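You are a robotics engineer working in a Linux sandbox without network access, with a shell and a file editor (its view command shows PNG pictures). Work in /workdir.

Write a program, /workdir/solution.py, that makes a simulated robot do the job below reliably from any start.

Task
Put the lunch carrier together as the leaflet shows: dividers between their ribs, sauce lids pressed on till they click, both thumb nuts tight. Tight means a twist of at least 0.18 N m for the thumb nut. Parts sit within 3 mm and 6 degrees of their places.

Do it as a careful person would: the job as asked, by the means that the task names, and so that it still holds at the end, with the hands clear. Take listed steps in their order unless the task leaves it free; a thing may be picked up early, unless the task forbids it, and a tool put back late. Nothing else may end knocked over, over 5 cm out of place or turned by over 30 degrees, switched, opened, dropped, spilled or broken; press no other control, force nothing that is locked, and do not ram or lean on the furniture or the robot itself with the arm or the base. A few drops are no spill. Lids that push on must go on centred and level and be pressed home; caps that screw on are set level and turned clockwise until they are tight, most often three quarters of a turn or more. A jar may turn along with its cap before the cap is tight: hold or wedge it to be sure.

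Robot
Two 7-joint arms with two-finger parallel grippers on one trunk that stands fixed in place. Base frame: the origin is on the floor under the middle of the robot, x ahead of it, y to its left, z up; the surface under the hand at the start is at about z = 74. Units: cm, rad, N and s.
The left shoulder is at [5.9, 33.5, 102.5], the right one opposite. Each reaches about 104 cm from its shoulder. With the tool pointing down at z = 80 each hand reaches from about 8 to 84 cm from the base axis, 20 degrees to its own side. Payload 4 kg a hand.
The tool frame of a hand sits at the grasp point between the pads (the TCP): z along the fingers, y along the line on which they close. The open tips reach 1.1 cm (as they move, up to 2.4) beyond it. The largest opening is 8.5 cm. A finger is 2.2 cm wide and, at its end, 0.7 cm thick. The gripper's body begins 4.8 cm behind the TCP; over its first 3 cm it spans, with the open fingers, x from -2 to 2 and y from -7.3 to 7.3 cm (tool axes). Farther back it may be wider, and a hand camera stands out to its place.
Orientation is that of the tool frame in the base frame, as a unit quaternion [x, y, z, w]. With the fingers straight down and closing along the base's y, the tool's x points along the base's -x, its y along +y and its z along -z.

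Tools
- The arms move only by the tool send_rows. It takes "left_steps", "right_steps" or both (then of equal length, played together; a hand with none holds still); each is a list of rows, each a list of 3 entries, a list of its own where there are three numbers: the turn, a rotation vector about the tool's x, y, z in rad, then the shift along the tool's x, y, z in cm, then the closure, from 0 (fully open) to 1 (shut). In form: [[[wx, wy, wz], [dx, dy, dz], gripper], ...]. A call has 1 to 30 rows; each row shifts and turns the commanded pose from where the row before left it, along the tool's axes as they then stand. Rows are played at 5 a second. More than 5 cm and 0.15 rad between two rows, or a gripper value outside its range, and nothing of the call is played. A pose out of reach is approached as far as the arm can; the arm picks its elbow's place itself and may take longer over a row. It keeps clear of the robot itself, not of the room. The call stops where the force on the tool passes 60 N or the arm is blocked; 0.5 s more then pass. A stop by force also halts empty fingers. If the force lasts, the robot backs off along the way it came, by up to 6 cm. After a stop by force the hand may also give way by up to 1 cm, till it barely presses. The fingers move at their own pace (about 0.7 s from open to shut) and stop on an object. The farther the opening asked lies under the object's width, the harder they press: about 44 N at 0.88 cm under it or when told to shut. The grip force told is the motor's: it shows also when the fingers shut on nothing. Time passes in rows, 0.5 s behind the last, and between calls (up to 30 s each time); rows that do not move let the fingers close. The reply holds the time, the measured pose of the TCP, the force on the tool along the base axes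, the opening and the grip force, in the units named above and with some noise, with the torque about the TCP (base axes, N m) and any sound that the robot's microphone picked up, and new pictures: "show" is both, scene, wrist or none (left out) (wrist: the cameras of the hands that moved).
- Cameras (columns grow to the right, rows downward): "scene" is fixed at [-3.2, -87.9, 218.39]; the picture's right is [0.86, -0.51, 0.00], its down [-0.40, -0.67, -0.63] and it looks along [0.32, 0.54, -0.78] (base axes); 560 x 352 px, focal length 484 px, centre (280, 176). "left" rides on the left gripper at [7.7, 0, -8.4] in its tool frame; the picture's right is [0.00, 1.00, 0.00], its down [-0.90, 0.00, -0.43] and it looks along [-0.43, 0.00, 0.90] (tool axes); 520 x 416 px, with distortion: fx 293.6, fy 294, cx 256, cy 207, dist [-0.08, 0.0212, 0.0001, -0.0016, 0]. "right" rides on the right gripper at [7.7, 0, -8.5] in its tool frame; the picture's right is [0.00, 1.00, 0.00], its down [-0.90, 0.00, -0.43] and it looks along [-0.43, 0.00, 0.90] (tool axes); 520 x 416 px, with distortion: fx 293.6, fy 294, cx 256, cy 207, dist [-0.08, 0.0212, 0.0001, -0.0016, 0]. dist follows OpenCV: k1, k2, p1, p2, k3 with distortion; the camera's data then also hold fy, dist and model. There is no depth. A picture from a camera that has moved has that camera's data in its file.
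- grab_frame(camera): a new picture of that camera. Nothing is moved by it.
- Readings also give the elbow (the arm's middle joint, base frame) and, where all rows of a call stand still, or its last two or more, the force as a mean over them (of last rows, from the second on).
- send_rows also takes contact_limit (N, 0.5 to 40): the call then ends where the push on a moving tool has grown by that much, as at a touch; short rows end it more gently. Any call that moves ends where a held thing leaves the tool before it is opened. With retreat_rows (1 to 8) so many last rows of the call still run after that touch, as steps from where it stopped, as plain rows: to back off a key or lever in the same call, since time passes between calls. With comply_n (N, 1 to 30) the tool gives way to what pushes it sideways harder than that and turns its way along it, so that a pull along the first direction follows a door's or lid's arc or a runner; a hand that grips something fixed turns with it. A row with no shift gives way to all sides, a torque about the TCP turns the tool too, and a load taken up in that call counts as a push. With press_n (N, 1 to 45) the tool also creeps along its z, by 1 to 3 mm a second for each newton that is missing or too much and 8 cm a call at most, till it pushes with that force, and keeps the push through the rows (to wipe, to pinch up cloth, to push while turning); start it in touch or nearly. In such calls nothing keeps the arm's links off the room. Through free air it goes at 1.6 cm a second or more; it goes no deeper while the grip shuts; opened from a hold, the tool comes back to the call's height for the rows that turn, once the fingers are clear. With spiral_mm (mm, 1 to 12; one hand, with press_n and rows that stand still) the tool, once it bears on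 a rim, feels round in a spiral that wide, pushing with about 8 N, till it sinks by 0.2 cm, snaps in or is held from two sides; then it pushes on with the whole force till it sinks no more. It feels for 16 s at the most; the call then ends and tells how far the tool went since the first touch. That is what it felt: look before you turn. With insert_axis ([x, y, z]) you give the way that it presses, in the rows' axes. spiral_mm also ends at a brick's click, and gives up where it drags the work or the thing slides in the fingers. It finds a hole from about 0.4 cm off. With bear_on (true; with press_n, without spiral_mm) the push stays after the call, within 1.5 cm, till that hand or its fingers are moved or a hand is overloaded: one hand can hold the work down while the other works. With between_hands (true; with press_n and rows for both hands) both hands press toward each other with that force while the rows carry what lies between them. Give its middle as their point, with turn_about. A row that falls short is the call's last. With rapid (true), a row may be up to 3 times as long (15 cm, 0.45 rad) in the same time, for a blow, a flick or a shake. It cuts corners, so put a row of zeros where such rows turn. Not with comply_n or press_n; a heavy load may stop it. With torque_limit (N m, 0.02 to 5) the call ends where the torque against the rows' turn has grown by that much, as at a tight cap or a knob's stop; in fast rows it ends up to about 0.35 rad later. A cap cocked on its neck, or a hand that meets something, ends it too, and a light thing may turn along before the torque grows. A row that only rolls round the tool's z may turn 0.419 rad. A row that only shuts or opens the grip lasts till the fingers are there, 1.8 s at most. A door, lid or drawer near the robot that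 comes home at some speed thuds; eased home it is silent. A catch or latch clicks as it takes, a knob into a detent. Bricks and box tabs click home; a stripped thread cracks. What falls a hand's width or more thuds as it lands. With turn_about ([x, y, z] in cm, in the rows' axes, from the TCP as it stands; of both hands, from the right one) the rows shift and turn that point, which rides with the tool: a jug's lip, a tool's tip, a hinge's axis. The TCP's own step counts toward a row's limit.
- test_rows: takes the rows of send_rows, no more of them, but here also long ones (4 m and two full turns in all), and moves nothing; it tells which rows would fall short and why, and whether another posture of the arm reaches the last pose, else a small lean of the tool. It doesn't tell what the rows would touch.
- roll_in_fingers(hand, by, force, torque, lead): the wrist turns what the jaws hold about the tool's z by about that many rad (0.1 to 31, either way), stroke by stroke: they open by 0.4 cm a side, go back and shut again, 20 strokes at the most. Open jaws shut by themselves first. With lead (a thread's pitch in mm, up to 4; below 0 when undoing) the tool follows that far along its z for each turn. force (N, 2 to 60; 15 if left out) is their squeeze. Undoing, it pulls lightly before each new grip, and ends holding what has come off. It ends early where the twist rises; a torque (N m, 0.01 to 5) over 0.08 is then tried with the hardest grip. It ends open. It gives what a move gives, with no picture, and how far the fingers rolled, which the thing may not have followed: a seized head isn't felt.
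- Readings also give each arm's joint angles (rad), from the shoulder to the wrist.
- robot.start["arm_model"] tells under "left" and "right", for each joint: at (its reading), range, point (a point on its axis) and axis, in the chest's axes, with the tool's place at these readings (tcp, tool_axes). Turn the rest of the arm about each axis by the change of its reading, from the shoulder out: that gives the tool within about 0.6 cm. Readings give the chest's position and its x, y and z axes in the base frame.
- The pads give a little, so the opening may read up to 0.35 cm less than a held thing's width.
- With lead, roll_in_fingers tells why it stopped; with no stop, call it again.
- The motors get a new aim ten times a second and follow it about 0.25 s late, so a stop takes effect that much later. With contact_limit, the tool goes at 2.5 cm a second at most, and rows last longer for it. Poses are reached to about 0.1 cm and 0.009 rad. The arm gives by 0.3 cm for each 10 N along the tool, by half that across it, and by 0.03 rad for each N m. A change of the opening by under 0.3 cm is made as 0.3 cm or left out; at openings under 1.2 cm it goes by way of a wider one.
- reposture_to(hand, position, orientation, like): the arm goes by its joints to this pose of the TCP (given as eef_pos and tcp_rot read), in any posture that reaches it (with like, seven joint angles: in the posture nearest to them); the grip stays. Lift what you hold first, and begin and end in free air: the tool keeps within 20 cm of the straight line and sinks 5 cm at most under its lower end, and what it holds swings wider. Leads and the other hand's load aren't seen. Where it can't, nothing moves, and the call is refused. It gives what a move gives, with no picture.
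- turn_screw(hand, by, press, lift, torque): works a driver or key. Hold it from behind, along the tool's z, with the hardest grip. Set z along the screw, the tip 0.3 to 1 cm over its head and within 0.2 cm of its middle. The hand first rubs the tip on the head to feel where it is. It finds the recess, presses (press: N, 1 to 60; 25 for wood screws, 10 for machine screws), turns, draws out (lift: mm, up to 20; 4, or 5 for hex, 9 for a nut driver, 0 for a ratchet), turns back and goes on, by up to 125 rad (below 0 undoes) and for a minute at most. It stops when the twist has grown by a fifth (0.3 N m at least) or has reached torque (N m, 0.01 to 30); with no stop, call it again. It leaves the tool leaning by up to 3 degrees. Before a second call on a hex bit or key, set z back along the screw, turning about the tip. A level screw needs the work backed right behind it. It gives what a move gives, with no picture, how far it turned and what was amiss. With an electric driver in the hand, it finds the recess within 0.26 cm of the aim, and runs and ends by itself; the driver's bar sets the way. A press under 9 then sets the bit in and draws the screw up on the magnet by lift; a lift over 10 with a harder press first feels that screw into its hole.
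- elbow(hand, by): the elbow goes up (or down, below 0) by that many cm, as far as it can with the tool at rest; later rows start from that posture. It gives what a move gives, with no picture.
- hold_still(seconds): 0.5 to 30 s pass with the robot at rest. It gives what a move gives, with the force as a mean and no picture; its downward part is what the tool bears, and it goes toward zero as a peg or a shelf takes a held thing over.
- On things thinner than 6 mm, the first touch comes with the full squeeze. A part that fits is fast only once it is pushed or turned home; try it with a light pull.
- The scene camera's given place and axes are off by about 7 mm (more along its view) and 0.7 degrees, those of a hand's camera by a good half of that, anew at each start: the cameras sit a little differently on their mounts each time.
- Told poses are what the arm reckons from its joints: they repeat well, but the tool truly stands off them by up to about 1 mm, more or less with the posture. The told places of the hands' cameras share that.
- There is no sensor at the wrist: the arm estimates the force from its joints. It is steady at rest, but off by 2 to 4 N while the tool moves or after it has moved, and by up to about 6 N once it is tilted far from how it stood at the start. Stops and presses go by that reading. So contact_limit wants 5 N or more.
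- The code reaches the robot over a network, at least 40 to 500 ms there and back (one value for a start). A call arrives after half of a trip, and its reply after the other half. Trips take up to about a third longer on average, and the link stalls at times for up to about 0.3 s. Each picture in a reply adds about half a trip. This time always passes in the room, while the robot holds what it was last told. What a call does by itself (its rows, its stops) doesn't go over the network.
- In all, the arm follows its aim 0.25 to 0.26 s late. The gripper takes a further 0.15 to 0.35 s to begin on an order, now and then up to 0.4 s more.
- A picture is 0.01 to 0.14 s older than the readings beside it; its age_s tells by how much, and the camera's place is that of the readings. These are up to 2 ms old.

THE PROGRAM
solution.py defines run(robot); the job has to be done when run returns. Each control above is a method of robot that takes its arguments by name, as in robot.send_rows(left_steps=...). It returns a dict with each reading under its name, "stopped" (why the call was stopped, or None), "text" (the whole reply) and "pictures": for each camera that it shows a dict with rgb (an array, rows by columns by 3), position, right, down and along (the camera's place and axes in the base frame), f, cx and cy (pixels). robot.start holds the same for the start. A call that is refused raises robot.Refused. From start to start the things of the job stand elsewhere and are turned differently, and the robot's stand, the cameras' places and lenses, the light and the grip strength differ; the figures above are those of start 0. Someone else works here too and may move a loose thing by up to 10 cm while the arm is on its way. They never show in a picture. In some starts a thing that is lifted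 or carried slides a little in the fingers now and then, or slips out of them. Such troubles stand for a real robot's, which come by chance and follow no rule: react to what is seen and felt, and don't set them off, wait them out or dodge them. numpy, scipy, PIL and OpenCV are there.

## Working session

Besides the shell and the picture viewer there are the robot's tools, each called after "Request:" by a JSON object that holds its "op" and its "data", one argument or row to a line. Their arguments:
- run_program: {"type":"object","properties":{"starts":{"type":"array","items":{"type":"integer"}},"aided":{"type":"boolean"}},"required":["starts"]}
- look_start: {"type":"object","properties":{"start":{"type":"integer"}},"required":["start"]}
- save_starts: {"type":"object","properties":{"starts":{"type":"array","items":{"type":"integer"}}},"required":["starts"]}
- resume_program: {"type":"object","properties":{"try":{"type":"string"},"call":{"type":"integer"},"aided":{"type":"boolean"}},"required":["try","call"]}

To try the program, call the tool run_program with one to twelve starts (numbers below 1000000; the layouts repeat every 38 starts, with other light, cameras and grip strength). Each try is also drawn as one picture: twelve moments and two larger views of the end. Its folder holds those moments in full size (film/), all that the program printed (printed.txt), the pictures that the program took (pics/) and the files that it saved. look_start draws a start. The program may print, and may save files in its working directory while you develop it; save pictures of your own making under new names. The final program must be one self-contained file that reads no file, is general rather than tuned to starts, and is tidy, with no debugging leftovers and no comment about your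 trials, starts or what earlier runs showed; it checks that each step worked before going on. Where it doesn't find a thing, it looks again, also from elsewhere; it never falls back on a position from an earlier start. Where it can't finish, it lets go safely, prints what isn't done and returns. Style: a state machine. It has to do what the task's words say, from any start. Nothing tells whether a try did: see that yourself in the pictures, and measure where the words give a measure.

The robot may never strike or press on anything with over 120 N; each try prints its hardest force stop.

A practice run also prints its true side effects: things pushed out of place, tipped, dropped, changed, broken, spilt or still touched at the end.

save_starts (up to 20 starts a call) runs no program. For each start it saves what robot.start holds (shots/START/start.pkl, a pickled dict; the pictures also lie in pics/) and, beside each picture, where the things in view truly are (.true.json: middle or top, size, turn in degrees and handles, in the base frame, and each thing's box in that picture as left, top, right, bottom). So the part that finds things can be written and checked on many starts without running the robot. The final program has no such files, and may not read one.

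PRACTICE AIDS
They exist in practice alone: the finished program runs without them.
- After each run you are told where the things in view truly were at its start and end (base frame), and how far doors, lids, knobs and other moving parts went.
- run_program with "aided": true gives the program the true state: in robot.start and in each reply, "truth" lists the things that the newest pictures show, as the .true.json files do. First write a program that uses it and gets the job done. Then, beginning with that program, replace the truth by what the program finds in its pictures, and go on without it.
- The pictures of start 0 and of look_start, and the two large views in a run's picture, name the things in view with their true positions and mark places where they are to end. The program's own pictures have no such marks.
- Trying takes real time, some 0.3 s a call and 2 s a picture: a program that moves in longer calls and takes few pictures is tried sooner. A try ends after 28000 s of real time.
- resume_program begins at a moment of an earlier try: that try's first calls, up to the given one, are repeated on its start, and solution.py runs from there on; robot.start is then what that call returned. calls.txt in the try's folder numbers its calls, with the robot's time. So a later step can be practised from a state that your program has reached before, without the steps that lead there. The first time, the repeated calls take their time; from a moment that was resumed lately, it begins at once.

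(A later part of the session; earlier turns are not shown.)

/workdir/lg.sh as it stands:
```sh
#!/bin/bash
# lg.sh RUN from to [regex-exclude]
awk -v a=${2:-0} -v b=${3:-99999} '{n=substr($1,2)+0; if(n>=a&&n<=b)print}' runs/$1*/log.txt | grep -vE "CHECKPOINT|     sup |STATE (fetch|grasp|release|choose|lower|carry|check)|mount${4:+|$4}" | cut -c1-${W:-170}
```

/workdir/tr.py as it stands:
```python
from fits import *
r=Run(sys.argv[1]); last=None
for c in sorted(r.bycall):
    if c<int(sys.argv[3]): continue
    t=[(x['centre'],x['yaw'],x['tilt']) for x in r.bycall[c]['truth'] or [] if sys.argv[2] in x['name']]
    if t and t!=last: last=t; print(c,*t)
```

```bash
cd /workdir && W=200 ./lg.sh 029_start81 546 700; sed -n '/^\[60[3-9]\]\|^\[61[0-9]\]\|^\[62[0-3]\]/p' runs/029_start81/moves.txt | cut -c1-220; ls runs/029_start81; tail -30 runs/029_start81/result* 2>/dev/null | cut -c1-300
```

```text
[546] STATE tighten None 1117.2
[549]   stroke 99.76 0.17 [-0.07 -0.09  0.18] [-1.2  0.5 -0.9] 2.56  False
[552]   stroke 100.13 0.17 [0.2  0.17 0.06] [-0.4  0.1  0. ] 2.59  False
[555]   stroke 100.41 0.05 [0.05 0.23 0.1 ] [ 0.3 -0.1  0.2] 2.52  False
[558]   stroke 100.18 0.21 [-0.01 -0.31  0.14] [-1.1 -0.1  0. ] 2.39  False
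[561]   stroke 99.9 0.26 [-0.13 -0.21  0.14] [-2.6 -2.4 -0.6] 2.39  False
[564]   stroke 74.95 0.12 [-0.23  0.14  0.02] [-0.1 -0.2  0.1] 2.45  True
[567]   twist 0.14 
[568]   twist 0.17 
[569]   twist 0.05 
[570]   twist 0.16 
[571]   twist 0.01 
[572]   twist 0.05 
[573]   twist -0.11 
[574]   twist -0.25 
[575]   twist 0.16 
[576]   twist 0.3 
[577]   drop 0.27
[579]   twist 0.36 
[580]   drop 0.45
[580] STATE take_hold None 1193.7
[580]   brace 2.66 57.17,2.91,94.34 yaw 135.0 tilt 35.0
[585]   holds right 2.59 [-2.1 -1.6  2.4]
[589] STATE tighten None 1218.8
[592]   stroke 27.57 -0.19 [-0.39 -0.09 -0.1 ] [ 0.9  1.3 -1.5] 2.56 snap True
[595]   twist -0.01 snap
[596]   twist -0.02 snap
[597]   twist 0.0 snap
[598]   twist 0.14 snap
[599]   twist 0.12 snap
[600]   twist 0.18 snap
[601]   twist 0.16 snap
[602]   twist 0.12 snap
[603]   twist 0.11 snap
[604]   twist 0.14 snap
[605]   twist 0.19 snap
[606]   twist 0.23 snap
[607]   drop 0.12
[609]   twist -0.01 snap
[610]   twist 0.06 snap
[611]   twist 0.09 snap
[612]   twist 0.08 snap
[613]   twist 0.08 snap
[614]   twist 0.02 snap
[615]   twist -0.11 snap
[616]   twist -0.2 snap
[616]   stroke 68.69 -0.13 [ 0.36  0.12 -0.22] [1.  1.  2.7] 2.39 snap False
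[619]    STOP send_rows stopped in row 16 (left hand): the held thing left the tool; the commanded pose is now the measured one
[619] SETBACK it slipped out of the fingers
[619] STATE recover None 1262.9
[623] STATE steady None 1269.5
[629]   refit bar 52.91,7.67,91.66 yaw 132.7 tilt 0.4 moved [ 0.86 -0.54 -0.07] sup 0.53 146 [0.02 0.02 0.04]
[629] STATE take_hold None 1283.5
[629]   brace 2.71 57.93,2.27,94.34 yaw 135.0 tilt 35.0
[634]   holds right 2.59 [ 1.6 -1.3  3.2]
[637] STATE tighten None 1302.8
[640]   stroke 6.08 -0.27 [ 0.08  0.32 -0.27] [ 0.7  0.7 -1.6] 2.39 snap True
[643]   twist 0.04 snap
[644]   twist 0.02 snap
[645]   twist 0.11 snap
[646]   twist 0.19 snap
[647]   twist 0.2 snap
[648]   twist 0.18 snap
[649]   twist 0.15 snap
[650]   twist 0.07 snap
[651]   twist 0.11 snap
[652]   twist 0.1 snap
[653]   twist 0.11 snap
[654]   twist 0.08 snap
[655]   twist 0.08 snap
[656]   twist 0.11 snap
[657]   twist 0.17 snap
[658]   twist 0.2 snap
[659]   twist 0.16 snap
[660]   twist 0.31 snap
[661]   drop 0.3
[663]   twist 0.18 snap
[664]   twist 0.34 snap
[665]   drop 0.3
[665] STATE take_hold None 1339.7
[665]   brace 2.94 48.05,13.19,94.40 yaw 120.0 tilt 35.0
[669]   holds left 3.2 [ 1.6  0.1 -0.9]
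[672] STATE tighten None 1353.6
[675]   twist 0.37 
[676]   drop 0.23
[678]   twist -0.25 
[679]   twist -0.28 
[680]   twist -0.32 
[681]   twist -0.27 
[682]   twist -0.35 
[683]   twist -0.1 
[684]   twist -0.07 
[685]   twist 0.12 
[686]   twist -0.08 
[687]   twist 0.14 
[688]   twist -0.06 
[688] STATE finish None 1375.1
[695] END real 3861.4 cpu 102.26
[603] send_rows left 3 {} [47.6, 13.8, 95.3] F [1.2, 3.5, 1.0] T [0.29, -0.07, -0.02] gap 2.48 27.2  | 
[604] send_rows left 3 {} [47.6, 13.72, 95.31] F [0.2, 5.9, 1.8] T [0.16, 0.06, 0.01] gap 2.48 26.2  | 
[605] send_rows left 3 {} [47.6, 13.79, 95.3] F [-0.7, 4.9, 2.2] T [0.3, -0.08, 0.06] gap 2.48 27.3  | 
[606] send_rows left 3 {} [47.61, 13.79, 95.3] F [-0.6, 5.7, 2.4] T [0.27, -0.15, 0.1] gap 2.48 26.8  | 
[607] send_rows left 2 {} [47.55, 13.34, 95.25] F [-0.2, 0.3, -1.7] T [-0.09, -0.13, -0.02] gap 3.37 0.1  | 
[608] send_rows left 2 {} [47.71, 13.63, 95.33] F [1.2, 3.3, -1.3] T [0.05, -0.15, -0.06] gap 2.52 27.0  | 
[609] send_rows left 3 {} [47.69, 13.7, 95.35] F [1.6, 4.8, 1.0] T [0.06, -0.21, -0.03] gap 2.48 26.6  | 
[610] send_rows left 3 {} [47.71, 13.74, 95.36] F [2.4, 4.2, 1.1] T [0.27, -0.12, 0.04] gap 2.48 26.4  | 
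[611] send_rows left 3 {} [47.71, 13.75, 95.36] F [2.3, 4.7, 1.4] T [0.27, -0.2, 0.07] gap 2.48 26.4  | 
[612] send_rows left 3 {} [47.7, 13.72, 95.36] F [1.6, 3.3, 1.4] T [0.34, -0.27, 0.06] gap 2.48 26.9  | 
[613] send_rows left 3 {} [47.73, 13.74, 95.36] F [2.3, 5.1, 1.6] T [0.31, -0.2, 0.06] gap 2.48 26.9  | 
[614] send_rows left 3 {} [47.71, 13.75, 95.37] F [3.2, 6.1, 1.4] T [0.22, -0.01, 0.0] gap 2.45 26.5  | 
[615] send_rows left 3 {} [47.7, 13.75, 95.37] F [2.6, 4.5, 1.8] T [0.41, -0.07, -0.13] gap 2.45 26.5  | 
[616] send_rows left 3 {} [47.58, 13.46, 95.33] F [1.0, 1.0, 2.7] T [0.36, 0.12, -0.22] gap 2.39 26.8  | 
[617] send_rows left 8 {} [47.5, 13.3, 95.22] F [0.9, -2.3, -0.2] T [0.3, 0.14, -0.12] gap 3.44 1.3  | 
[618] send_rows left 2 {} [47.36, 13.12, 95.28] F [-1.2, -4.2, -0.4] T [0.17, 0.15, -0.09] gap 2.32 26.7  | 
[619] send_rows left 18 {'torque_limit': 0.3204} [47.44, 13.77, 95.14] F [2.1, 0.7, -2.8] T [-0.11, 0.27, -0.18] gap 0.0 22.4 stopped in row 16 (left hand): the held thing left the tool; the commanded pose is now the mea
[620] send_rows left 2 {} [47.44, 13.77, 95.15] F [1.6, 0.5, -2.3] T [-0.06, 0.23, -0.17] gap 4.48 0.0  | 
[621] send_rows left 6 {} [47.37, 13.79, 101.25] F [0.8, 0.4, -1.2] T [-0.11, 0.16, -0.08] gap 4.48 0.1  | 
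[622] send_rows right 2 {} [57.71, 2.35, 94.28] F [0.9, 0.7, 1.2] T [-0.25, 0.09, 0.1] gap 4.36 0.1  | 
[623] send_rows right 6 {} [57.73, 2.28, 100.24] F [-0.7, 0.7, 0.6] T [-0.09, -0.15, 0.22] gap 4.39 0.1  | 
calls.txt
ck_0.pk
ck_101.pk
ck_106.pk
ck_113.pk
ck_118.pk
ck_123.pk
ck_125.pk
ck_130.pk
ck_134.pk
ck_140.pk
ck_144.pk
ck_151.pk
ck_153.pk
ck_158.pk
ck_163.pk
ck_173.pk
ck_177.pk
ck_180.pk
ck_182.pk
ck_187.pk
ck_192.pk
ck_198.pk
ck_202.pk
ck_209.pk
ck_211.pk
ck_216.pk
ck_220.pk
ck_226.pk
ck_230.pk
ck_237.pk
ck_239.pk
ck_244.pk
ck_249.pk
ck_260.pk
ck_264.pk
ck_272.pk
ck_274.pk
ck_279.pk
ck_283.pk
ck_289.pk
ck_293.pk
ck_30.pk
ck_301.pk
ck_303.pk
ck_308.pk
ck_312.pk
ck_319.pk
ck_323.pk
ck_327.pk
ck_329.pk
ck_334.pk
ck_338.pk
ck_34.pk
ck_344.pk
ck_348.pk
ck_351.pk
ck_353.pk
ck_360.pk
ck_365.pk
ck_369.pk
ck_375.pk
ck_380.pk
ck_387.pk
ck_389.pk
ck_396.pk
ck_40.pk
ck_401.pk
ck_406.pk
ck_412.pk
ck_416.pk
ck_42.pk
ck_422.pk
ck_424.pk
ck_429.pk
ck_433.pk
ck_44.pk
ck_443.pk
ck_447.pk
ck_451.pk
ck_453.pk
ck_458.pk
ck_46.pk
ck_462.pk
ck_468.pk
ck_472.pk
ck_477.pk
ck_489.pk
ck_491.pk
ck_496.pk
ck_500.pk
ck_51.pk
ck_510.pk
ck_514.pk
ck_515.pk
ck_527.pk
ck_529.pk
ck_534.pk
ck_538.pk
ck_546.pk
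ck_55.pk
ck_580.pk
ck_589.pk
ck_61.pk
ck_619.pk
ck_623.pk
ck_629.pk
ck_63.pk
ck_637.pk
ck_65.pk
ck_665.pk
ck_67.pk
ck_672.pk
ck_688.pk
ck_72.pk
ck_76.pk
ck_82.pk
ck_86.pk
ck_94.pk
ck_96.pk
film
film.png
fits.pk
log.txt
moves.txt
pics
printed.txt
solution.py
views.pk
```

```bash
cd /workdir && grep -n "SETBACK" runs/029_start{82,94,98,102,111}/log.txt | cut -c1-140; cat src/g_plan.py
```

```text
runs/029_start82/log.txt:261:[239] SETBACK it has been moved
runs/029_start82/log.txt:410:[363] SETBACK it has moved in the fingers
runs/029_start94/log.txt:560:[504] SETBACK it slipped out of the fingers
runs/029_start98/log.txt:99:[99] SETBACK it has moved in the fingers
runs/029_start98/log.txt:227:[208] SETBACK it has been moved
runs/029_start98/log.txt:358:[314] SETBACK it does not go in
runs/029_start98/log.txt:373:[323] SETBACK it does not go in
runs/029_start98/log.txt:388:[332] SETBACK it does not go in
runs/029_start98/log.txt:403:[344] SETBACK it does not go in
runs/029_start98/log.txt:469:[397] SETBACK it slipped out of the fingers
runs/029_start98/log.txt:600:[501] SETBACK it slipped out of the fingers
runs/029_start102/log.txt:59:[60] SETBACK it slipped out of the fingers
runs/029_start102/log.txt:80:[82] SETBACK it slipped out of the fingers
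runs/029_start111/log.txt:92:[88] SETBACK it slipped out of the fingers
runs/029_start111/log.txt:213:[190] SETBACK it slipped out of the fingers
runs/029_start111/log.txt:237:[210] SETBACK it cannot be seated as it is held
runs/029_start111/log.txt:270:[234] SETBACK it slipped out of the fingers


# ---------------------------------------------------------------- grips, seats and ways

class Grip:
    """How a kind of part is held: its width there, the openings before and after, the places
    (x, y, z, yaw) of the finger tips on it and the tool's leans, the preferred ones first.

    The places are given in the frame `basis` of the part, and the tips go `beyond` them.
    """

    def __init__(self, width, opening, release, places, squeeze=0.0, over_floor=False,
                 leans=(0, 5, 10, 15, 22), beyond=0.0, basis=level()):
        self.width, self.opening, self.release, self.places = width, opening, release, places
        self.squeeze, self.over_floor, self.leans, self.beyond, self.basis = squeeze, over_floor, leans, beyond, basis

    def grasps(self):
        """Poses of the tool in the part's frame, each with a cost."""
        for lean in dict.fromkeys(sign * lean for lean in self.leans for sign in (-1, 1)):
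            lift = 1.1 * abs(math.sin(lean * DEG)) * self.over_floor
            for k, (x, y, z, yaw) in enumerate(self.places):
                tips = self.basis @ tool_pose((x, y, z + lift), yaw * DEG, lean * DEG)
                yield tips @ level(z=self.beyond - tip_reach(self.width)), abs(abs(lean) - self.leans[0]) / 4 + 0.3 * k


def on_wall(angle, yaw):
    return (*(5.15 * heading((90 + angle) * DEG))[:2], 3.3, angle + yaw)


ON_ITS_FACE = pose(UP * DIVIDER_TOP / 2, rot(X * 90 * DEG))
GRIPS = dict(
    frame=Grip(0.76, 3.0, 2.8, [(ROD_X, 0, 15.8, 90), (ROD_X, 0, 15.8, -90)]),
    pot=Grip(0.4, 2.6, 1.4, [on_wall(angle, yaw) for angle in (0, 20, -20) for yaw in (0, 180)]),
    divider=Grip(0.29, 1.8, 1.3, [(-1.5, 0, z, 0) for z in (1.4, 1.8, 2.2)]),
    lid=Grip(1.97, 3.8, 2.9, [(0, 0, 0.5, 0)], over_floor=True),
    cup=Grip(0.7, 1.9, 1.4, [(0, 1.63, 0.8, 0), (0, 1.63, 0.8, 180)], over_floor=True),
    cap=Grip(4.15, 5.8, 4.7, [(0.3, 0, 0.3, 0), (-0.3, 0, 0.3, 0)], squeeze=3.6, over_floor=True),
    bar=Grip(1.52, 3.6, 2.6, [(0, 0, 2.8, 0)]),
    nut=Grip(2.45, 4.4, 3.4, [(0, 0, 0.4, 0)], over_floor=True))

# A part on its side is taken with the tool leaning one way and stood up with it leaning the other way.
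# A divider that lies flat is taken by its edges and passed to the other hand.
RIGHTING = (48, 56, 38, 65, 30, 74)
SIDE_GRIPS = dict(
    pot=Grip(0.5, 2.6, 1.8, [on_wall(angle, 0) for angle in (0, 20, -20, 40, -40, 60, -60)], leans=RIGHTING),
    cup=Grip(3.96, 6.0, 5.4, [(0, 0, 1.5, 0)], squeeze=3.4, leans=RIGHTING, beyond=0.6),
    bar=Grip(6.18, 8.2, 8.2, [(0, 0, 1.9, 90)], leans=RIGHTING),
    nut=Grip(2.45, 4.4, 3.6, [(0, 0, 1.1, 0)], leans=RIGHTING, beyond=0.25),
    divider=Grip(DIVIDER_TOP, 4.4, 4.8, [(x, 0, -0.25, 0) for x in (3.2, 4.2, 2.4)], leans=(0, 6, 14),
                 basis=ON_ITS_FACE))

SWING = 50 * DEG


def flip(axis):
    """Half a turn of a divider about its length (X) or in its own plane (UP), which leaves it as it is."""
    return ON_ITS_FACE @ pose(matrix=rot(axis * math.pi)) @ inv(ON_ITS_FACE)


def turns(kind):
    """The turns about its own axis that leave a part of this kind as it is."""
    return [level(yaw=angle * DEG) for angle in range(0, 360, 15 if kind in ROUND else 180)]


class Seat:
    """Where a part is to be let go: on a base part, or on the table if there is none.

    The part first meets its base `entry` cm higher up.  At a loose seat it is left to drop the rest.
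    A part that is screwed on is turned by `swing` to either side.
    """

    def __init__(self, base, offset, entry, cost=0.0, loose=False, swing=0.0):
        self.base, self.offset, self.entry, self.cost, self.loose, self.swing = base, offset, entry, cost, loose, swing

    @property
    def goal(self):
        if self.base is None:
            return self.offset
        height = self.offset[2, 3] + self.entry
        return level(*apply(self.base.T, UP * height) - UP * height, yaw_of(self.base.T)) @ self.offset


def best_end(arm, obstacles, kind, seats, grasp, gap, start, least=0.1):
    """Cost, seat and turn for the best way to have the part at one of the seats with this grasp."""
    best = None
    for seat, turn in itertools.product(seats, turns(kind)):
        T = seat.goal @ turn
        rise = max(seat.entry + 2, TABLE + ROD_TOP + 1.5 - T[2, 3] if seat.base else 0)
        cost = seat.cost + 0.3 * arm.effort(start, T @ grasp, 100, 1.0)
        tools = [T @ level(yaw=angle) @ grasp for angle in {-seat.swing, 0.0, seat.swing}]
        if tipped(T):
            _, roll, rake = tools[0][2, :3]
            if abs(roll) > 0.45 or rake > -0.3:
                continue
            cost += 10 * abs(roll)
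        if (best and cost > best[0]) or not all(map(arm.reaches, [*tools, lifted(T, rise) @ grasp])):
            continue
        tools += [lifted(T, h) @ grasp for h in (0.7, 1.5, 3, 5, 7.5, 10, 13)]
        room = min(obstacles.clearance(tool, gap) for tool in tools)
        cost += 0.5 / min(max(room, 0.1), 2.0) + 30 * max(0.1 - room, 0)
        if room > least and (best is None or cost < best[0]):
            best = cost, seat, turn
    return best


class Task:
    """Taking one part to one of its seats, with the arm and the grasp that suit best."""

    def __init__(self, scene, arms, part, seats):
        self.part, self.seats = part, seats
        self.grip = SIDE_GRIPS[part.kind] if tipped(part.T) and part.kind in SIDE_GRIPS else GRIPS[part.kind]
        self.cost, self.arm, self.grasp = math.inf, None, None
        self.gripped, self.held, self.seat, self.turn, self.misses = None, None, None, None, 0
        obstacles, lying = scene.obstacles(part), [Seat(None, part.T, 2.0)]
        for (grasp, cost), arm in itertools.product(self.grip.grasps(), arms):
            cost += 0.05 * np.linalg.norm(part.T[:2, 3] - arm.shoulder[:2])
            if cost > self.cost or (part.kind == "nut" and seats[0].base and grasp[2, 2] > -0.999):
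                continue
            pick = best_end(arm, obstacles, part.kind, lying, grasp, self.grip.opening, arm.parking)
            if pick:
                tool = part.T @ pick[2] @ grasp
                drop = best_end(arm, obstacles, part.kind, seats, grasp, self.grip.release, tool)
                cost += pick[0] + sum(8 / (1 + np.linalg.norm(tool - T)) for T in part.blocked)
                if drop and cost + drop[0] < self.cost:
                    self.cost, self.arm, self.grasp = cost + drop[0], arm, pick[2] @ grasp

    @property
    def load(self):
        return self.part.shape, self.held

    def tool_at(self, height):
        """The tool's pose when the held part is this high over its seat."""
        return self.seat.goal @ self.turn @ level(z=height) @ inv(self.held)

    def height(self):
        """How high the held part is over its seat."""
        return (inv(self.seat.goal) @ self.arm.tool @ self.held)[2, 3]


def over_nut(arm, obstacles, nut):
    """The upright pose from which the arm can turn a nut on its rod to both sides."""
    grasp, seat = next(GRIPS["nut"].grasps())[0], Seat(None, nut.T, 0.3, swing=SWING)
    end = best_end(arm, obstacles, "nut", [seat], grasp, GRIPS["nut"].release, arm.tool)
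    if end is None:
        raise Setback("the nut cannot be reached")
    return nut.T @ end[2] @ grasp


def brace(arm, obstacles, other_hand, nut):
    """The leaning pose in which the arm can hold a nut with the most room round the hand."""
    best = None
    for yaw, lean in itertools.product(range(0, 360, 15), (-35, -25, 25, 35)):
        tool = tool_pose(nut.T[:3, 3] + UP, yaw * DEG, lean * DEG) @ level(z=1.1 - tip_reach(GRIPS["nut"].width))
        if arm.reaches(tool, 0.5) and arm.reaches(raised(tool, 5)):
            room = min(min(5 * obstacles.clearance(T, 4.0), other_hand.clearance(T, 4.0))
                       for T in (tool, raised(tool, 2.5), raised(tool, 5)))
            merit = min(room, 3.0) - 0.1 * arm.effort(arm.tool, tool, 100, 1.0)
            if room > 0.2 and (best is None or merit > best[0]):
                best = merit, tool
    if best is None:
        raise Setback("the other hand cannot hold the carrier")
    log("  brace", best[0], desc(best[1] @ pose(matrix=DOWN)))  #dbg
    return best[1]


def hang(tool, load):
    """How far the finger tips or the load reach below the TCP."""
    if load is None:
        return 2.5
    return max(2.5, tool[2, 3] - apply(tool @ load[1], load[0].balls)[:, 2].min())


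def flight(arm, obstacles, start, target, load, floor):
    """The two ends of the lowest clear level way from over the start to over the target."""
    lowest = max(start[2, 3], target[2, 3], floor + max(hang(start, load), hang(target, load)))
    for height in np.arange(lowest, lowest + 40):
        A, B = (arm.drawn_in(raised(T, height - T[2, 3])) for T in (start, target))
        way = arm.between(A, B, np.linspace(0, 1, math.ceil(arm.effort(A, B, 1.5, 0.15)) + 2))
        if all(obstacles.clearance(T, max(arm.gap, arm.asked), load) > 1.2 for T in way):
            return A, B
    raise Setback("there is no clear way")


def plumb(arm, T, over):
    """A stop between T and a pose over it that keeps the way upright as long as the arm reaches."""
    heights = [h for h in np.arange(over[2, 3] - T[2, 3], 0, -0.5) if arm.reaches(raised(T, h))]
    return [raised(T, heights[0])] if heights and apart(T, over) > 0.2 else []


def way(arm, obstacles, start, target, load, floor):
    """The stops on the way to the target: up, across and down."""
    A, B = flight(arm, obstacles, start, target, load, floor)
    stops = [start, *plumb(arm, start, A), A, B, *plumb(arm, target, B)]
    return [T for before, T in zip(stops, stops[1:])
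            if min(arm.effort(before, T, 0.3, 0.02), arm.effort(T, target, 0.3, 0.02)) > 1] + [target]


def low_way(scene, arm, part, target, load):
    """The stops for carrying a part to the carrier: low and round other things, and up only beside it."""
    obstacles, carrier, best = scene.obstacles(part), scene.of("frame")[0].T, None
    floor, radius = TABLE + 4, 9.5 + part.shape.box[1, 0]
    if apart(part.T, carrier) > radius:
        for angle in np.arange(-105, 106, 21) * DEG:
            foot = level(*(carrier[:3, 3] + radius * heading(angle))[:2], floor)
            foot = moved(target, foot[:3, 3] - (target @ load[1])[:3, 3])
            if arm.reaches(foot) and arm.reaches(raised(foot, target[2, 3] - foot[2, 3])):
                end = flight(arm, obstacles, arm.tool, foot, load, floor)[1]
                cost = end[2, 3] + 0.2 * apart(arm.tool, foot)
                if best is None or cost < best[0]:
                    best = cost, end
    if best is None or best[1][2, 3] > target[2, 3] - 3:
        return way(arm, obstacles, arm.tool, target, load, floor)
    return way(arm, obstacles, arm.tool, best[1], load, floor) + way(arm, obstacles, best[1], target, load, floor)


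def vantage(scene, arm, part, over, task=None):
    """A pose near the given one from which the camera learns the most about a part."""
    carried = [task.part] if task else []
    obstacles, others = scene.obstacles(*carried), scene.near(part.T, part, *carried)
    gap = max(arm.gap, arm.asked)

    def knowledge(tool):
        spot = Viewpoint(arm.camera, tool, gap, [(task.part.shape, tool @ task.held)] if task else [])
        J = Trace(spot, part.shape, part.T, others).motion(part.T[:3, 3] + UP * part.shape.box[1, 2])
        return J.T @ J

    known, best = knowledge(over) + np.diag([1, 1, 100, 1e4, 1e4, 10]), None
    clear = max(0.0, TABLE + ROD_TOP + 1.5 + hang(over, task and task.load) - over[2, 3]) * part.built
    for x, y, z in itertools.product((-6, -3, 0, 3, 6), (-8, -4, 0, 4, 8), (0.5, 3.5)):
        tool = arm.drawn_in(raised(over, clear + z) @ level(x, y))
        if arm.reaches(tool) and obstacles.clearance(tool, gap, task and task.load) > 1.2:
            doubt = np.diag(np.linalg.inv(known + knowledge(tool)))
            cost = (doubt @ (1, 1, 0.3, 0, 0, 40 * (part.kind not in ROUND))) * (1 + math.hypot(x, y) / 30)
            if best is None or cost < best[0]:
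                best = cost, tool
    return best[1] if best else arm.drawn_in(raised(over, clear + 3))
```

```bash
cd /workdir && W=190 ./lg.sh 029_start98 290 400; python tr.py 029_start98 "cup" 280 | cut -c1-170 | head -50
```

```text
[294]   refit yellow cup 55.29,1.36,86.41 yaw 29.3 tilt 2.0 moved [-0.01  0.07  0.08] sup 0.53 165 [0.04 0.04 0.04]
[294]   rel [-0.02  0.01  0.04] tilt 2.04 yaw 0.0
[294] ==  orange cup left 4.85 1.15,-1.15,3.28 yaw 45.0 tilt 0.0 to 51.93,4.78,86.36 yaw 134.1 tilt 0.0
[296]   refit orange cup 55.41,19.13,74.86 yaw 3.3 tilt 1.2 moved [ 0.02  0.04 -0.06] sup 0.68 89 [0.05 0.04 0.12]
[298]   refit orange cup 55.44,19.17,74.85 yaw 3.4 tilt 0.9 moved [ 0.02  0.03 -0.01] sup 0.63 178 [0.03 0.03 0.05]
[298]   refit orange cup 55.40,19.17,74.85 yaw 3.4 tilt 0.0 moved [-0.03  0.   -0.  ] sup 0.6 178 [0.02 0.01 0.05]
[302]   last look [ 0.03 -0.02 -0.03] 0.5 75
[304]   at grasp [-0.06  0.03 -0.01] gap 0.6 29.2
[306]   held orange cup [-0.    0.03  0.01] [-0.07 -0.84  0.  ] 0.6
[308]   held orange cup [ 0.07 -0.02 -0.01] [ 0.38  2.38 -0.  ] 0.6
[308]   refit red pot 53.56,3.06,86.02 yaw 134.1 tilt 0.1 moved [-0.04 -0.   -0.05] sup 0.69 195 [0.02 0.02 0.03]
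[310]   held orange cup [-0.07 -0.   -0.  ] [-0.31 -1.55  0.  ] 0.6
[310]   refit red pot 53.60,3.04,86.06 yaw 134.1 tilt 0.2 moved [ 0.04 -0.02  0.04] sup 0.54 323 [0.01 0.02 0.01]
[312]   settled [0.02 0.01 0.84] [ 0.07 -0.01 -0.05] [-1.9  0.2  0.2]
[314]   seated [-0.02  0.02  0.3 ] [-2.2  0.3  1. ]
[314] SETBACK it does not go in
[314] STATE recover orange cup 700.3
[318]   held orange cup [ 0.07  0.   -0.  ] [ 0.3  1.4 -0. ] 0.6
[318]   refit red pot 53.60,3.04,86.02 yaw 134.0 tilt 0.2 moved [ 0.01  0.   -0.04] sup 0.68 199 [0.02 0.02 0.03]
[320]   held orange cup [-0.07 -0.    0.  ] [-0.3 -1.4  0. ] 0.6
[320]   refit red pot 53.60,3.04,86.03 yaw 134.0 tilt 0.2 moved [ 0.   -0.    0.01] sup 0.59 326 [0.01 0.01 0.01]
[321]   settled [ 0.02 -0.    0.8 ] [-0.1  -0.17 -0.01] [-1.3 -1.3  1.1]
[323]   seated [ 0.04 -0.02  0.33] [-1.6 -1.4  2.3]
[323] SETBACK it does not go in
[323] STATE recover orange cup 716.2
[327]   held orange cup [ 0.07  0.   -0.  ] [ 0.37  1.39 -0.  ] 0.6
[327]   refit red pot 53.60,3.03,86.02 yaw 134.0 tilt 0.2 moved [-0.   -0.01 -0.  ] sup 0.69 198 [0.02 0.02 0.03]
[329]   held orange cup [-0.07 -0.    0.  ] [-0.37 -1.39  0.  ] 0.6
[329]   refit red pot 53.62,3.01,86.04 yaw 134.0 tilt 0.3 moved [ 0.02 -0.01  0.02] sup 0.57 325 [0.01 0.02 0.01]
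[330]   settled [-0.03  0.01  0.87] [ 0.23 -0.01  0.02] [-3.8 -1.2  2.1]
[332]   seated [-0.02 -0.01  0.32] [-3.2 -0.6  3. ]
[332] SETBACK it does not go in
[332] STATE recover orange cup 732.5
[336]   held orange cup [ 0.07 -0.   -0.  ] [ 0.43  1.4  -0.  ] 0.6
[336]   refit red pot 53.61,3.05,86.04 yaw 134.0 tilt 0.2 moved [-0.01  0.03 -0.  ] sup 0.69 197 [0.02 0.02 0.03]
[338]   held orange cup [-0.07  0.    0.  ] [-0.43 -1.4   0.  ] 0.6
[338]   refit red pot 53.61,3.04,86.06 yaw 133.8 tilt 0.2 moved [-0.   -0.01  0.02] sup 0.56 323 [0.01 0.02 0.01]
[342]   settled [-0.02  0.03  0.83] [ 0.15 -0.09  0.06] [-2.9 -1.6  0. ]
[344]   seated [ 0.02 -0.    0.3 ] [-3.5 -1.4  0.4]
[344] SETBACK it does not go in
[344] STATE recover orange cup 751.9
[348]   held orange cup [0. 0. 0.] [0. 0. 0.] 0.6
[350]   set down 1.06 [-1.4 -1.9  1.7]
[357]   refit orange cup 56.97,19.96,74.77 yaw 45.1 tilt 0.4 moved [-0.   -0.01 -0.29] sup 0.6 179 [0.03 0.03 0.03]
[357]   rel [-0.04 -0.04  0.77] tilt 0.41 yaw 0.0
[357] ==  orange cup left 4.79 0.82,-1.41,3.28 yaw 30.0 tilt 0.0 to 51.95,4.77,86.36 yaw 133.8 tilt 0.0
[359]   refit orange cup 57.00,19.95,74.77 yaw 45.1 tilt 0.7 moved [ 0.02 -0.01  0.  ] sup 0.7 89 [0.05 0.04 0.11]
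[361]   refit orange cup 56.99,19.96,74.76 yaw 45.1 tilt 0.4 moved [-0.01  0.01 -0.01] sup 0.6 178 [0.03 0.03 0.05]
[361]   refit orange cup 56.98,19.96,74.76 yaw 45.1 tilt 0.0 moved [-0.01 -0.01 -0.01] sup 0.6 178 [0.02 0.01 0.05]
[368]   last look [-0.02  0.03  0.  ] 0.51 75
[370]   at grasp [ 0.01 -0.03  0.02] gap 0.65 29.6
[372]   held orange cup [-0.02  0.05 -0.03] [-0.29 -0.64 -0.01] 0.65
[374]   held orange cup [-0.    0.01  0.01] [-0.01 -0.14 -0.  ] 0.65
[374]   refit red pot 53.61,3.00,86.01 yaw 134.0 tilt 0.2 moved [ 0.   -0.04 -0.04] sup 0.71 197 [0.02 0.02 0.03]
[376]   held orange cup [ 0.03 -0.05  0.02] [0.3  0.78 0.01] 0.65
[376]   refit red pot 53.63,3.00,86.04 yaw 134.0 tilt 0.3 moved [ 0.02 -0.    0.03] sup 0.59 326 [0.01 0.01 0.01]
[377]   settled [-0.03 -0.01  0.79] [ 0.05 -0.15 -0.12] [-1.  -0.8  1.2]
[379]   seated [ 0.03  0.02 -0.  ] [-2.6 -1.   5.8]
[386]   refit orange cup 51.97,4.67,86.33 yaw 59.4 tilt 0.4 moved [-0.03 -0.04 -0.  ] sup 0.49 178 [0.03 0.03 0.04]
[386]   rel [-0.03  0.03 -0.01] tilt 0.37 yaw 0.0
[386] ==  yellow cap left 4.35 0.08,0.29,2.57 yaw 75.0 tilt 0.0 to 55.32,1.30,88.49 yaw 134.0 tilt 0.0
[388]   refit yellow cap 47.40,19.68,74.90 yaw 3.1 tilt 3.4 moved [0.01 0.03 0.09] sup 0.51 80 [0.07 0.03 0.14]
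[390]   refit yellow cap 47.47,19.67,74.75 yaw 3.4 tilt 1.4 moved [ 0.07 -0.01 -0.14] sup 0.54 160 [0.03 0.03 0.05]
[390]   refit yellow cap 47.46,19.69,74.75 yaw 3.4 tilt 0.0 moved [-0.01  0.02 -0.  ] sup 0.54 160 [0.02 0.02 0.05]
[392]   last look [-0.02  0.03  0.04] 0.63 80
[394]   at grasp [-0.01  0.02  0.07] gap 4.12 17.0
[396]   held yellow cap [-0.05 -0.   -0.04] [ 0.31 -0.37 -0.  ] 4.12
[397]    STOP send_rows stopped in row 10 (left hand): the held thing left the tool; the commanded pose is now the measured one
[397]    KEY heard thud
[397] SETBACK it slipped out of the fingers
[397] STATE recover yellow cap 862.6
[399] STATE search yellow cap 866.1
280 ([64.5, 4.8, 96.8], -62.0, 1) ([55.5, 19.2, 76.1], 118.0, 0)
282 ([55.3, 1.4, 89.0], -62.0, 1) ([55.5, 19.2, 76.1], 118.0, 0)
291 ([55.3, 1.3, 87.7], -62.0, 0) ([55.5, 19.2, 76.1], 118.0, 0)
306 ([55.3, 1.3, 87.7], -62.0, 0) ([55.4, 19.2, 79.6], 121.0, 0)
308 ([55.3, 1.3, 87.7], -62.0, 0) ([56.0, 7.7, 96.6], 163.0, 0)
310 ([55.3, 1.3, 87.7], -62.0, 0) ([52.0, 4.8, 88.7], 164.0, 2)
318 ([55.3, 1.3, 87.7], -62.0, 0) ([56.1, 7.7, 96.7], 163.0, 0)
320 ([55.3, 1.3, 87.7], -62.0, 0) ([52.0, 4.8, 88.7], 163.0, 2)
327 ([55.3, 1.3, 87.7], -62.0, 0) ([56.1, 7.7, 96.7], 163.0, 0)
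329 ([55.3, 1.3, 87.7], -62.0, 0) ([51.9, 4.8, 88.6], 163.0, 1)
336 ([55.3, 1.3, 87.7], -62.0, 0) ([56.0, 7.7, 96.6], 164.0, 0)
338 ([55.3, 1.3, 87.7], -62.0, 0) ([52.1, 4.8, 88.7], 163.0, 2)
348 ([55.4, 1.3, 87.7], -62.0, 0) ([56.9, 20.0, 77.2], 165.0, 0)
354 ([55.4, 1.3, 87.7], -62.0, 0) ([57.0, 20.0, 76.1], 164.0, 0)
372 ([55.4, 1.3, 87.7], -62.0, 0) ([56.9, 20.0, 79.6], 166.0, 1)
374 ([55.4, 1.3, 87.7], -62.0, 0) ([56.0, 7.7, 96.9], 180.0, 1)
376 ([55.4, 1.3, 87.7], -62.0, 0) ([52.0, 4.7, 88.9], -180.0, 1)
383 ([55.4, 1.3, 87.7], -62.0, 0) ([52.0, 4.7, 87.7], -179.0, 0)
446 ([55.4, 1.2, 87.7], -62.0, 0) ([52.1, 4.7, 87.7], -179.0, 0)
486 ([55.5, 1.2, 87.7], -62.0, 0) ([52.1, 4.7, 87.7], -179.0, 0)
594 ([55.3, 1.3, 87.7], -62.0, 0) ([51.9, 4.7, 87.7], -179.0, 0)
634 ([55.4, 1.3, 87.7], -62.0, 0) ([52.1, 4.8, 87.7], -180.0, 0)
```

```bash
cd /workdir && sed -n '/^\[31[0-4]\]\|^\[32[1-3]\]\|^\[33[0-2]\]\|^\[34[2-9]\]\|^\[35[0-1]\]\|^\[37[7-9]\]/p' runs/029_start98/moves.txt | cut -c1-330
```

```text
[310] send_rows left 1 {'show': 'wrist'} [53.59, 4.7, 90.93] F [-1.1, -1.1, 0.7] T [0.02, -0.13, 0.04] gap 0.6 28.7  | 
[311] send_rows left 2 {'contact_limit': 10} [53.58, 4.77, 90.48] F [-1.9, 0.2, 0.2] T [-0.12, -0.17, 0.11] gap 0.6 28.4  | 
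[312] send_rows left 1 {'contact_limit': 10} [53.57, 4.73, 90.46] F [-1.9, 0.2, 0.2] T [-0.12, -0.18, 0.1] gap 0.6 28.7  | 
[313] send_rows left 2 {'contact_limit': 6} [53.53, 4.75, 89.93] F [-2.0, -0.1, 1.0] T [-0.09, -0.17, 0.16] gap 0.6 28.4  | 
[314] send_rows left 2 {'contact_limit': 7} [53.53, 4.74, 89.92] F [-2.2, 0.3, 1.0] T [-0.07, -0.2, 0.15] gap 0.6 29.0 stopped in row 2 (left hand): the force on the tool changed by as much as was asked; the commanded pose now lies on the row's line, as far along as the tool got | 
[321] send_rows left 1 {'contact_limit': 10} [53.58, 4.72, 90.39] F [-1.3, -1.3, 1.1] T [0.16, -0.11, 0.03] gap 0.6 28.6  | 
[322] send_rows left 2 {'contact_limit': 6} [53.58, 4.69, 89.93] F [-1.4, -1.8, 1.2] T [0.17, -0.13, 0.08] gap 0.6 28.7  | 
[323] send_rows left 2 {'contact_limit': 7} [53.6, 4.7, 89.92] F [-1.6, -1.4, 2.3] T [0.16, -0.18, 0.12] gap 0.6 28.6 stopped in row 2 (left hand): the force on the tool changed by as much as was asked; the commanded pose now lies on the row's line, as far along as the tool got | 
[330] send_rows left 1 {'contact_limit': 10} [53.55, 4.71, 90.48] F [-3.8, -1.2, 2.1] T [0.2, -0.58, 0.07] gap 0.6 28.8  | 
[331] send_rows left 2 {'contact_limit': 6} [53.55, 4.67, 89.94] F [-3.2, -1.0, 4.0] T [0.17, -0.39, 0.09] gap 0.6 28.6  | 
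[332] send_rows left 2 {'contact_limit': 7} [53.56, 4.69, 89.93] F [-3.2, -0.6, 3.0] T [0.14, -0.39, 0.09] gap 0.6 28.8 stopped in row 2 (left hand): the force on the tool changed by as much as was asked; the commanded pose now lies on the row's line, as far along as the tool got | 
[342] send_rows left 1 {'contact_limit': 10} [53.56, 4.75, 90.45] F [-2.9, -1.6, 0.0] T [0.16, -0.33, -0.18] gap 0.6 28.6  | 
[343] send_rows left 2 {'contact_limit': 6} [53.59, 4.73, 89.93] F [-3.1, -1.6, -0.2] T [0.19, -0.36, -0.07] gap 0.6 28.9  | 
[344] send_rows left 2 {'contact_limit': 7} [53.6, 4.72, 89.92] F [-3.5, -1.4, 0.4] T [0.23, -0.44, -0.04] gap 0.6 28.2 stopped in row 2 (left hand): the force on the tool changed by as much as was asked; the commanded pose now lies on the row's line, as far along as the tool got | 
[345] send_rows left 3 {} [53.62, 4.71, 89.92] F [-3.5, -1.6, 0.1] T [0.21, -0.44, -0.03] gap 0.6 28.6  | 
[346] send_rows left 1 {} [53.59, 4.75, 91.65] F [-1.0, -0.5, 0.3] T [0.01, -0.19, -0.01] gap 0.6 27.8  | 
[347] send_rows left 25 {} [58.49, 20.0, 79.39] F [-1.0, -1.3, 1.3] T [0.09, -0.21, 0.1] gap 0.6 28.8  | 
[348] send_rows left 1 {'show': 'wrist'} [58.53, 19.99, 79.46] F [-1.0, -1.3, 1.2] T [0.08, -0.22, 0.11] gap 0.6 28.3  | 
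[349] send_rows left 6 {'contact_limit': 6} [58.59, 19.97, 78.32] F [-1.3, -1.5, 1.8] T [0.17, -0.28, 0.06] gap 0.6 29.1 stopped in row 5 (left hand): the force on the tool changed by as much as was asked; the commanded pose now lies on the row's line, as far along as the tool got | 
[350] send_rows left 4 {'contact_limit': 6} [58.61, 19.95, 78.32] F [-1.4, -1.9, 1.7] T [0.19, -0.25, 0.09] gap 0.6 28.7 stopped in row 2 (left hand): the force on the tool changed by as much as was asked; the commanded pose now lies on the row's line, as far along as the tool got | 
[351] send_rows left 2 {} [58.62, 19.95, 78.31] F [-1.1, -2.1, 1.1] T [0.22, -0.24, 0.09] gap 1.4 0.0  | 
[377] send_rows left 1 {'contact_limit': 10} [53.59, 4.66, 90.42] F [-1.0, -0.8, 1.2] T [0.01, -0.2, -0.02] gap 0.65 29.1  | 
[378] send_rows left 2 {'contact_limit': 6} [53.61, 4.65, 89.99] F [-1.5, -2.4, 1.4] T [0.28, -0.27, -0.06] gap 0.65 29.1  | 
[379] send_rows left 2 {'contact_limit': 7} [53.65, 4.69, 89.63] F [-2.6, -1.0, 5.8] T [0.36, -0.35, -0.07] gap 0.65 29.7  | 
```

```bash
cd /workdir && for r in 024 026 028 029; do grep -h "SETBACK" runs/${r}_start*/log.txt | sed -E 's/^\[[0-9]+\] SETBACK //' | cut -c1-50 | sort | uniq -c | sort -rn | tr '\n' ';'; echo; done; grep -H "set down" runs/02[4689]_start*/log.txt | awk '{print $1,$4}' | awk '$2>0.25' | head; echo; grep -H "seated" runs/02[89]_start*/log.txt | sed -E 's/.*runs\///; s/[][]/ /g' | awk '{ if ($6>0.15) print $1,$2,$6}' | tr '\n' ';'
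```

```text
     13 the carrier has moved;     12 it has moved in the fingers;      5 it slipped out of the fingers;      4 it is not where it was put;      4 it does not go on;      3 the fingers did not close on the nut;      3 it has been moved;      2 there is no way to take the orange cap there;      2 the fingers met something;      2 it does not go in;      1 there is no way to take the yellow cap there;      1 there is no way to take the divider there;      1 the carrier is not to be seen;      1 it is not where it was;      1 it cannot be seated as it is held;
     16 the nut cannot be reached;      9 there is no way to take it to its place;      5 it has been moved;      3 it cannot be seated as it is held;      2 it slipped out of the fingers;      2 it has moved in the fingers;      2 it does not sit in its place;      2 it does not go in;      1 the right hand met something on its way;      1 it is not where it was;      1 it does not go on;
      6 it has been moved;      5 it slipped out of the fingers;      3 it is not where it was;      2 it does not go in;      1 the fingers did not close on the nut;      1 the carrier has moved;
      9 it slipped out of the fingers;      4 it does not go in;      2 it has moved in the fingers;      2 it has been moved;      1 it cannot be seated as it is held;
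runs/024_start16/log.txt:[44] 0.79
runs/024_start19/log.txt:[511] 1.04
runs/024_start23/log.txt:[67] 0.76
runs/024_start24/log.txt:[44] 0.84
runs/024_start24/log.txt:[520] 0.74
runs/024_start25/log.txt:[45] 0.84
runs/024_start25/log.txt:[522] 0.72
runs/024_start9/log.txt:[71] 0.86
runs/024_start9/log.txt:[270] 0.63
runs/026_start44/log.txt:[45] 0.76

028_start107/log.txt: 349 0.2;028_start108/log.txt: 368 0.2;028_start113/log.txt: 375 0.23;028_start78/log.txt: 93 0.74;028_start78/log.txt: 552 0.29;028_start86/log.txt: 207 0.17;029_start102/log.txt: 384 0.28;029_start111/log.txt: 210 be;029_start111/log.txt: 437 0.25;029_start80/log.txt: 316 0.18;029_start84/log.txt: 387 0.29;029_start85/log.txt: 374 0.23;029_start87/log.txt: 385 0.22;029_start91/log.txt: 370 0.19;029_start94/log.txt: 388 0.21;029_start98/log.txt: 314 0.3;029_start98/log.txt: 323 0.33;029_start98/log.txt: 332 0.32;029_start98/log.txt: 344 0.3;029_start98/log.txt: 472 0.17;
```

```bash
cd /workdir && W=170 ./lg.sh 029_start111 78 260 "refit|held|last look" | head -90
```

```text
[87]   at grasp [-0.02  0.02 -0.03] gap 0.27 34.8
[88] SETBACK it slipped out of the fingers
[88] STATE recover divider 210.2
[90] STATE search divider 213.5
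[96]     candidates divider ['0.76 64.46,-16.68,75.61 yaw 87.8 tilt 10.4']
[96]     candidates divider ['0.75 64.46,-16.69,75.61 yaw 87.8 tilt 10.5', '0.57 65.52,-16.75,75.73 yaw 87.7 tilt 19.5']
[96]   located divider 64.46,-16.68,75.61 yaw 87.8 tilt 10.4 0.76
[96] ==  divider right 9.8 1.50,-0.00,4.27 yaw 180.0 tilt 0.0 to 54.11,14.94,74.82 yaw 120.1 tilt 0.0
[104]   at grasp [-0.    0.07 -0.04] gap 0.27 34.5
[106]      ends [-1.22 -0.87] True
[109]      ends [-1.27 -0.87] True
[112]      ends [ 3.76 -0.54] False
[113]   settled [-0.15 -0.09  1.88] [-0.01  0.05 -0.1 ] [-0.5  0.1  0.5]
[115]   seated [ 0.05 -0.02  0.06] [-3.2 -0.6 -0.2]
[122]   rel [-0.   -0.07  0.14] tilt 0.74 yaw 0.47
[122] ==  lid left 4.73 0.00,0.00,2.96 yaw 30.0 tilt 0.0 to 54.17,14.92,78.63 yaw 120.3 tilt 0.0
[132]   at grasp [-0.02  0.02  0.  ] gap 1.99 39.6
[143]   settled [-0.03  0.02  1.69] [-0.05  0.02  0.43] [ 0.8 -0.6 -1.3]
[145]   seated [ 0.09 -0.01 -0.07] [-0.7  0.3  4.5]
[152]   rel [-0.07 -0.05 -0.04] tilt 0.22 yaw 0.0
[152] ==  white pot left 3.59 0.00,5.15,5.77 yaw 0.0 tilt 0.0 to 54.04,15.02,80.24 yaw 120.2 tilt 0.0
[160]   at grasp [ 0.01 -0.02 -0.03] gap 0.44 37.0
[168]   settled [-0.02  0.03  8.99] [ 0.07 -0.12  0.23] [-0.8 -0.5 -2.4]
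[171]   seated [ 0.02 -0.06  0.01] [-2.5  0.1  5.7]
[178]   rel [-0.06 -0.03  0.03] tilt 0.17 yaw 0.16
[178] ==  divider right 7.2 1.71,-0.00,4.26 yaw 180.0 tilt 5.0 to 54.10,14.95,80.55 yaw 120.4 tilt 0.0
[187]   at grasp [-0.    0.07 -0.01] gap 0.27 34.8
[189]      ends [-1.07 -0.77] True
[190] SETBACK it slipped out of the fingers
[190] STATE recover divider 434.1
[192] STATE search divider 437.6
[198]     candidates divider ['0.77 64.34,-7.56,74.83 yaw 14.1 tilt 0.4']
[198]     candidates divider ['0.77 64.34,-7.56,74.83 yaw 14.1 tilt 0.4', '0.53 64.79,-9.35,75.35 yaw 14.2 tilt 33.3', '0.40 63.76,-5.09,76.26 yaw 14.2 tilt 49.1']
[198]   located divider 64.34,-7.56,74.83 yaw 14.1 tilt 0.4 0.77
[198] ==  divider left 5.28 -1.50,0.00,3.87 yaw 0.0 tilt 0.0 to 54.10,14.95,80.55 yaw 120.4 tilt 0.0
[208]   at grasp [-0.04  0.07  0.03] gap 0.27 35.0
[210]      ends [ -0.58 -40.43] True
[210] STATE recover divider 490.0
[214]      ends [ 0.47 40.82] True
[216]   set down 0.05 [-0.4 -0.3  0.5]
[223]   rel [  0.   -25.88  -0.02] tilt 0.48 yaw 0.44
[223] ==  divider left 5.08 -1.50,0.00,3.87 yaw 0.0 tilt 0.0 to 54.10,14.95,80.55 yaw 120.4 tilt 0.0
[231]   at grasp [ 0.01  0.04 -0.06] gap 0.27 34.6
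[233]      ends [-12.38 -29.22] True
[234] SETBACK it slipped out of the fingers
[234] STATE recover divider 536.9
[236] STATE search divider 540.2
[242]     candidates divider ['0.79 66.65,25.28,73.98 yaw 81.8 tilt 0.3']
[242]     candidates divider ['0.79 66.65,25.28,73.98 yaw 81.8 tilt 0.3']
[242]   located divider 66.65,25.28,73.98 yaw 81.8 tilt 0.3 0.79
[242] ==  divider left 4.31 -1.50,0.00,3.87 yaw 0.0 tilt 0.0 to 54.10,14.95,80.55 yaw 120.4 tilt 0.0
[250]   at grasp [-0.02 -0.01 -0.03] gap 0.27 34.8
[252]      ends [0.56 1.72] True
[254]      ends [0.27 2.23] True
[256]      ends [157.05   2.15] False
[260]   settled [ 0.02 -0.03  3.29] [ 0.06  0.1  -0.14] [ 0.6  0.4 -0.8]
```

```bash
cd /workdir && export OMP_NUM_THREADS=1; python tr.py 029_start111 "divider" 180 | cut -c1-170 | head -24; CROP=380 COLS=4 ALL=1 python fits.py 029_start111 210:raw 214:raw 233:raw 252:raw; grep -n "def find_held_divider" -A62 src/*.py | cut -d- -f3- | head -90
```

```text
181 ([69.9, -16.7, 76.5], -91.0, 0) ([54.2, 14.9, 76.6], 120.0, 0)
189 ([69.9, -16.6, 80.0], -91.0, 0) ([54.2, 14.9, 76.6], 120.0, 0)
194 ([64.3, -7.5, 76.5], -166.0, 0) ([54.2, 14.9, 76.6], 120.0, 0)
210 ([64.2, -7.5, 80.0], -165.0, 0) ([54.2, 14.9, 76.6], 120.0, 0)
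214 ([69.8, 24.9, 78.9], -180.0, 18) ([54.2, 14.9, 76.6], 120.0, 0)
220 ([70.0, 25.1, 75.7], -180.0, 0) ([54.2, 14.9, 76.6], 120.0, 0)
233 ([70.0, 25.1, 77.7], -179.0, 0) ([54.2, 14.9, 76.6], 120.0, 0)
238 ([66.7, 25.3, 75.7], -98.0, 0) ([54.2, 14.9, 76.6], 120.0, 0)
252 ([66.7, 25.2, 79.2], -98.0, 0) ([54.2, 14.9, 76.6], 120.0, 0)
254 ([52.7, 17.5, 97.4], -60.0, 0) ([54.2, 14.9, 76.6], 120.0, 0)
256 ([54.1, 14.9, 86.1], -60.0, 0) ([54.2, 14.9, 76.6], 120.0, 0)
267 ([54.1, 14.9, 82.3], -60.0, 0) ([54.2, 14.9, 76.6], 120.0, 0)
541 ([54.2, 14.9, 82.3], -60.0, 0) ([54.3, 14.9, 76.6], 120.0, 0)
582 ([54.1, 15.0, 82.3], -60.0, 0) ([54.2, 14.9, 76.6], 119.0, 0)
src/d_fit.py:108:def find_held_divider(view, held, others):
    """The same for a divider, which the camera sees edge on.

    Its corners show as the two ends of a green streak and as a change of shade along it.
    """
    corners = np.array([(x * (4.87 - 0.13 * (z == 0)), 0, z) for x in (-1, 1) for z in (0, DIVIDER_TOP)])
    columns, rows = view.project(apply(view.tool @ held, corners)).T
    streak = green_streak(view, round(columns.mean()))
    if streak is None:
        return None
    ends, shade = streak[0], np.minimum(cv2.dilate(streak[1], np.ones((3, 1))).ravel() / 2.5, 1.0)
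    tip = apply(view.tool @ held, corners[rows.argmin()] + np.outer((-0.5, 0, 0.5), Y))
    whole, errors = view.shows(tip, others).all(), np.abs(ends - (rows.min(), rows.max()))
    log("     ends", ends - (rows.min(), rows.max()), whole)  #dbg
    if errors[1] < 5.5 and not whole or errors.max() < 3.5:
        return held
    shifts, best = grid((1.6, 0, 1.6), 0.04), (14.0, None)
    for pitch in np.arange(-25, 25.1) * DEG:
        points = apply(slid(held, 0, 0, pitch), corners)
        seen = view.project(apply(view.tool, points + shifts[:, None]))[..., 1]
        inner = seen[:, np.linalg.norm(points - view.camera.mount[:3, 3], axis=1).argmin()]
        cost = ((np.stack([seen.min(1), seen.max(1)], 1) - ends) ** 2).sum(1) + shifts ** 2 @ (8, 0, 2) \
            + abs(pitch) / (4 * DEG) - 4 * np.interp(inner, np.arange(len(shade)), shade)
        if cost.min() < best[0]:
            best = cost.min(), slid(held, *shifts[cost.argmin(), ::2], pitch)
    return best[1] if whole else None


def finger_view(views):
    """A view in the tool frame in which the dark open fingers stand out against a bright blur."""
    merged = View(views[0].camera, np.percentile([view.rgb for view in views], 85, axis=0), np.eye(4), views[0].gap)
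    merged.fingers = []
    return merged


def calibrate_on_fingers(fingers):
    """Shifts the camera on its tool to where it sees its own fingers.  Returns the support."""
    for reach, step, blur in ((1.5, 0.15, 3.0), (0.4, 0.05, 1.5)):
        T = search([fingers], OPEN_HAND, [np.eye(4)], grid((reach, reach, 1.4 * reach), step), blur)
        fingers.camera.mount = inv(T) @ fingers.camera.mount
    fit = Fit([fingers], OPEN_HAND, np.eye(4), (1, 1, 1e-5, 1e-5))
    fingers.camera.mount = inv(fit.T) @ fingers.camera.mount
    return fit.support()


def calibrate_on_parts(fingers, views, items):
    """Adjusts the camera's mount together with the poses of the (shape, pose) items it has seen."""
    camera, poses = fingers.camera, [T for _, T in items]
    stiffness = np.array([1.0] * 3 + [0.02 ** -2] * 3 + [1, 1, 1, 100, 100, 100] * len(items))
    for width in (3, 3, 2, 2, 1.5, 1.5, 1.2, 1.2):
        normal, pull = np.diag(stiffness), np.zeros(len(stiffness))
        seen = [(Trace(fingers, OPEN_HAND, np.eye(4)), None, 4.0)]
        for k, (shape, _) in enumerate(items):
            others = [(other, T) for j, ((other, _), T) in enumerate(zip(items, poses))
                      if j != k and apart(T, poses[k]) < 18]
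            seen += [(trace, k, 1.0) for trace in traces(views, shape, poses[k], others)]
        for trace, k, share in seen:
            offset, weight = trace.match(width)
            J = np.zeros((len(trace), len(stiffness)))
            J[:, :6] = -trace.motion(trace.view.place[:3, 3]) @ np.kron(np.eye(2), trace.view.tool[:3, :3])
            if k is not None:
                J[:, 6 * k + 6:6 * k + 12] = trace.motion(poses[k][:3, 3])
            normal += J.T @ (J * (share * weight)[:, None])
```

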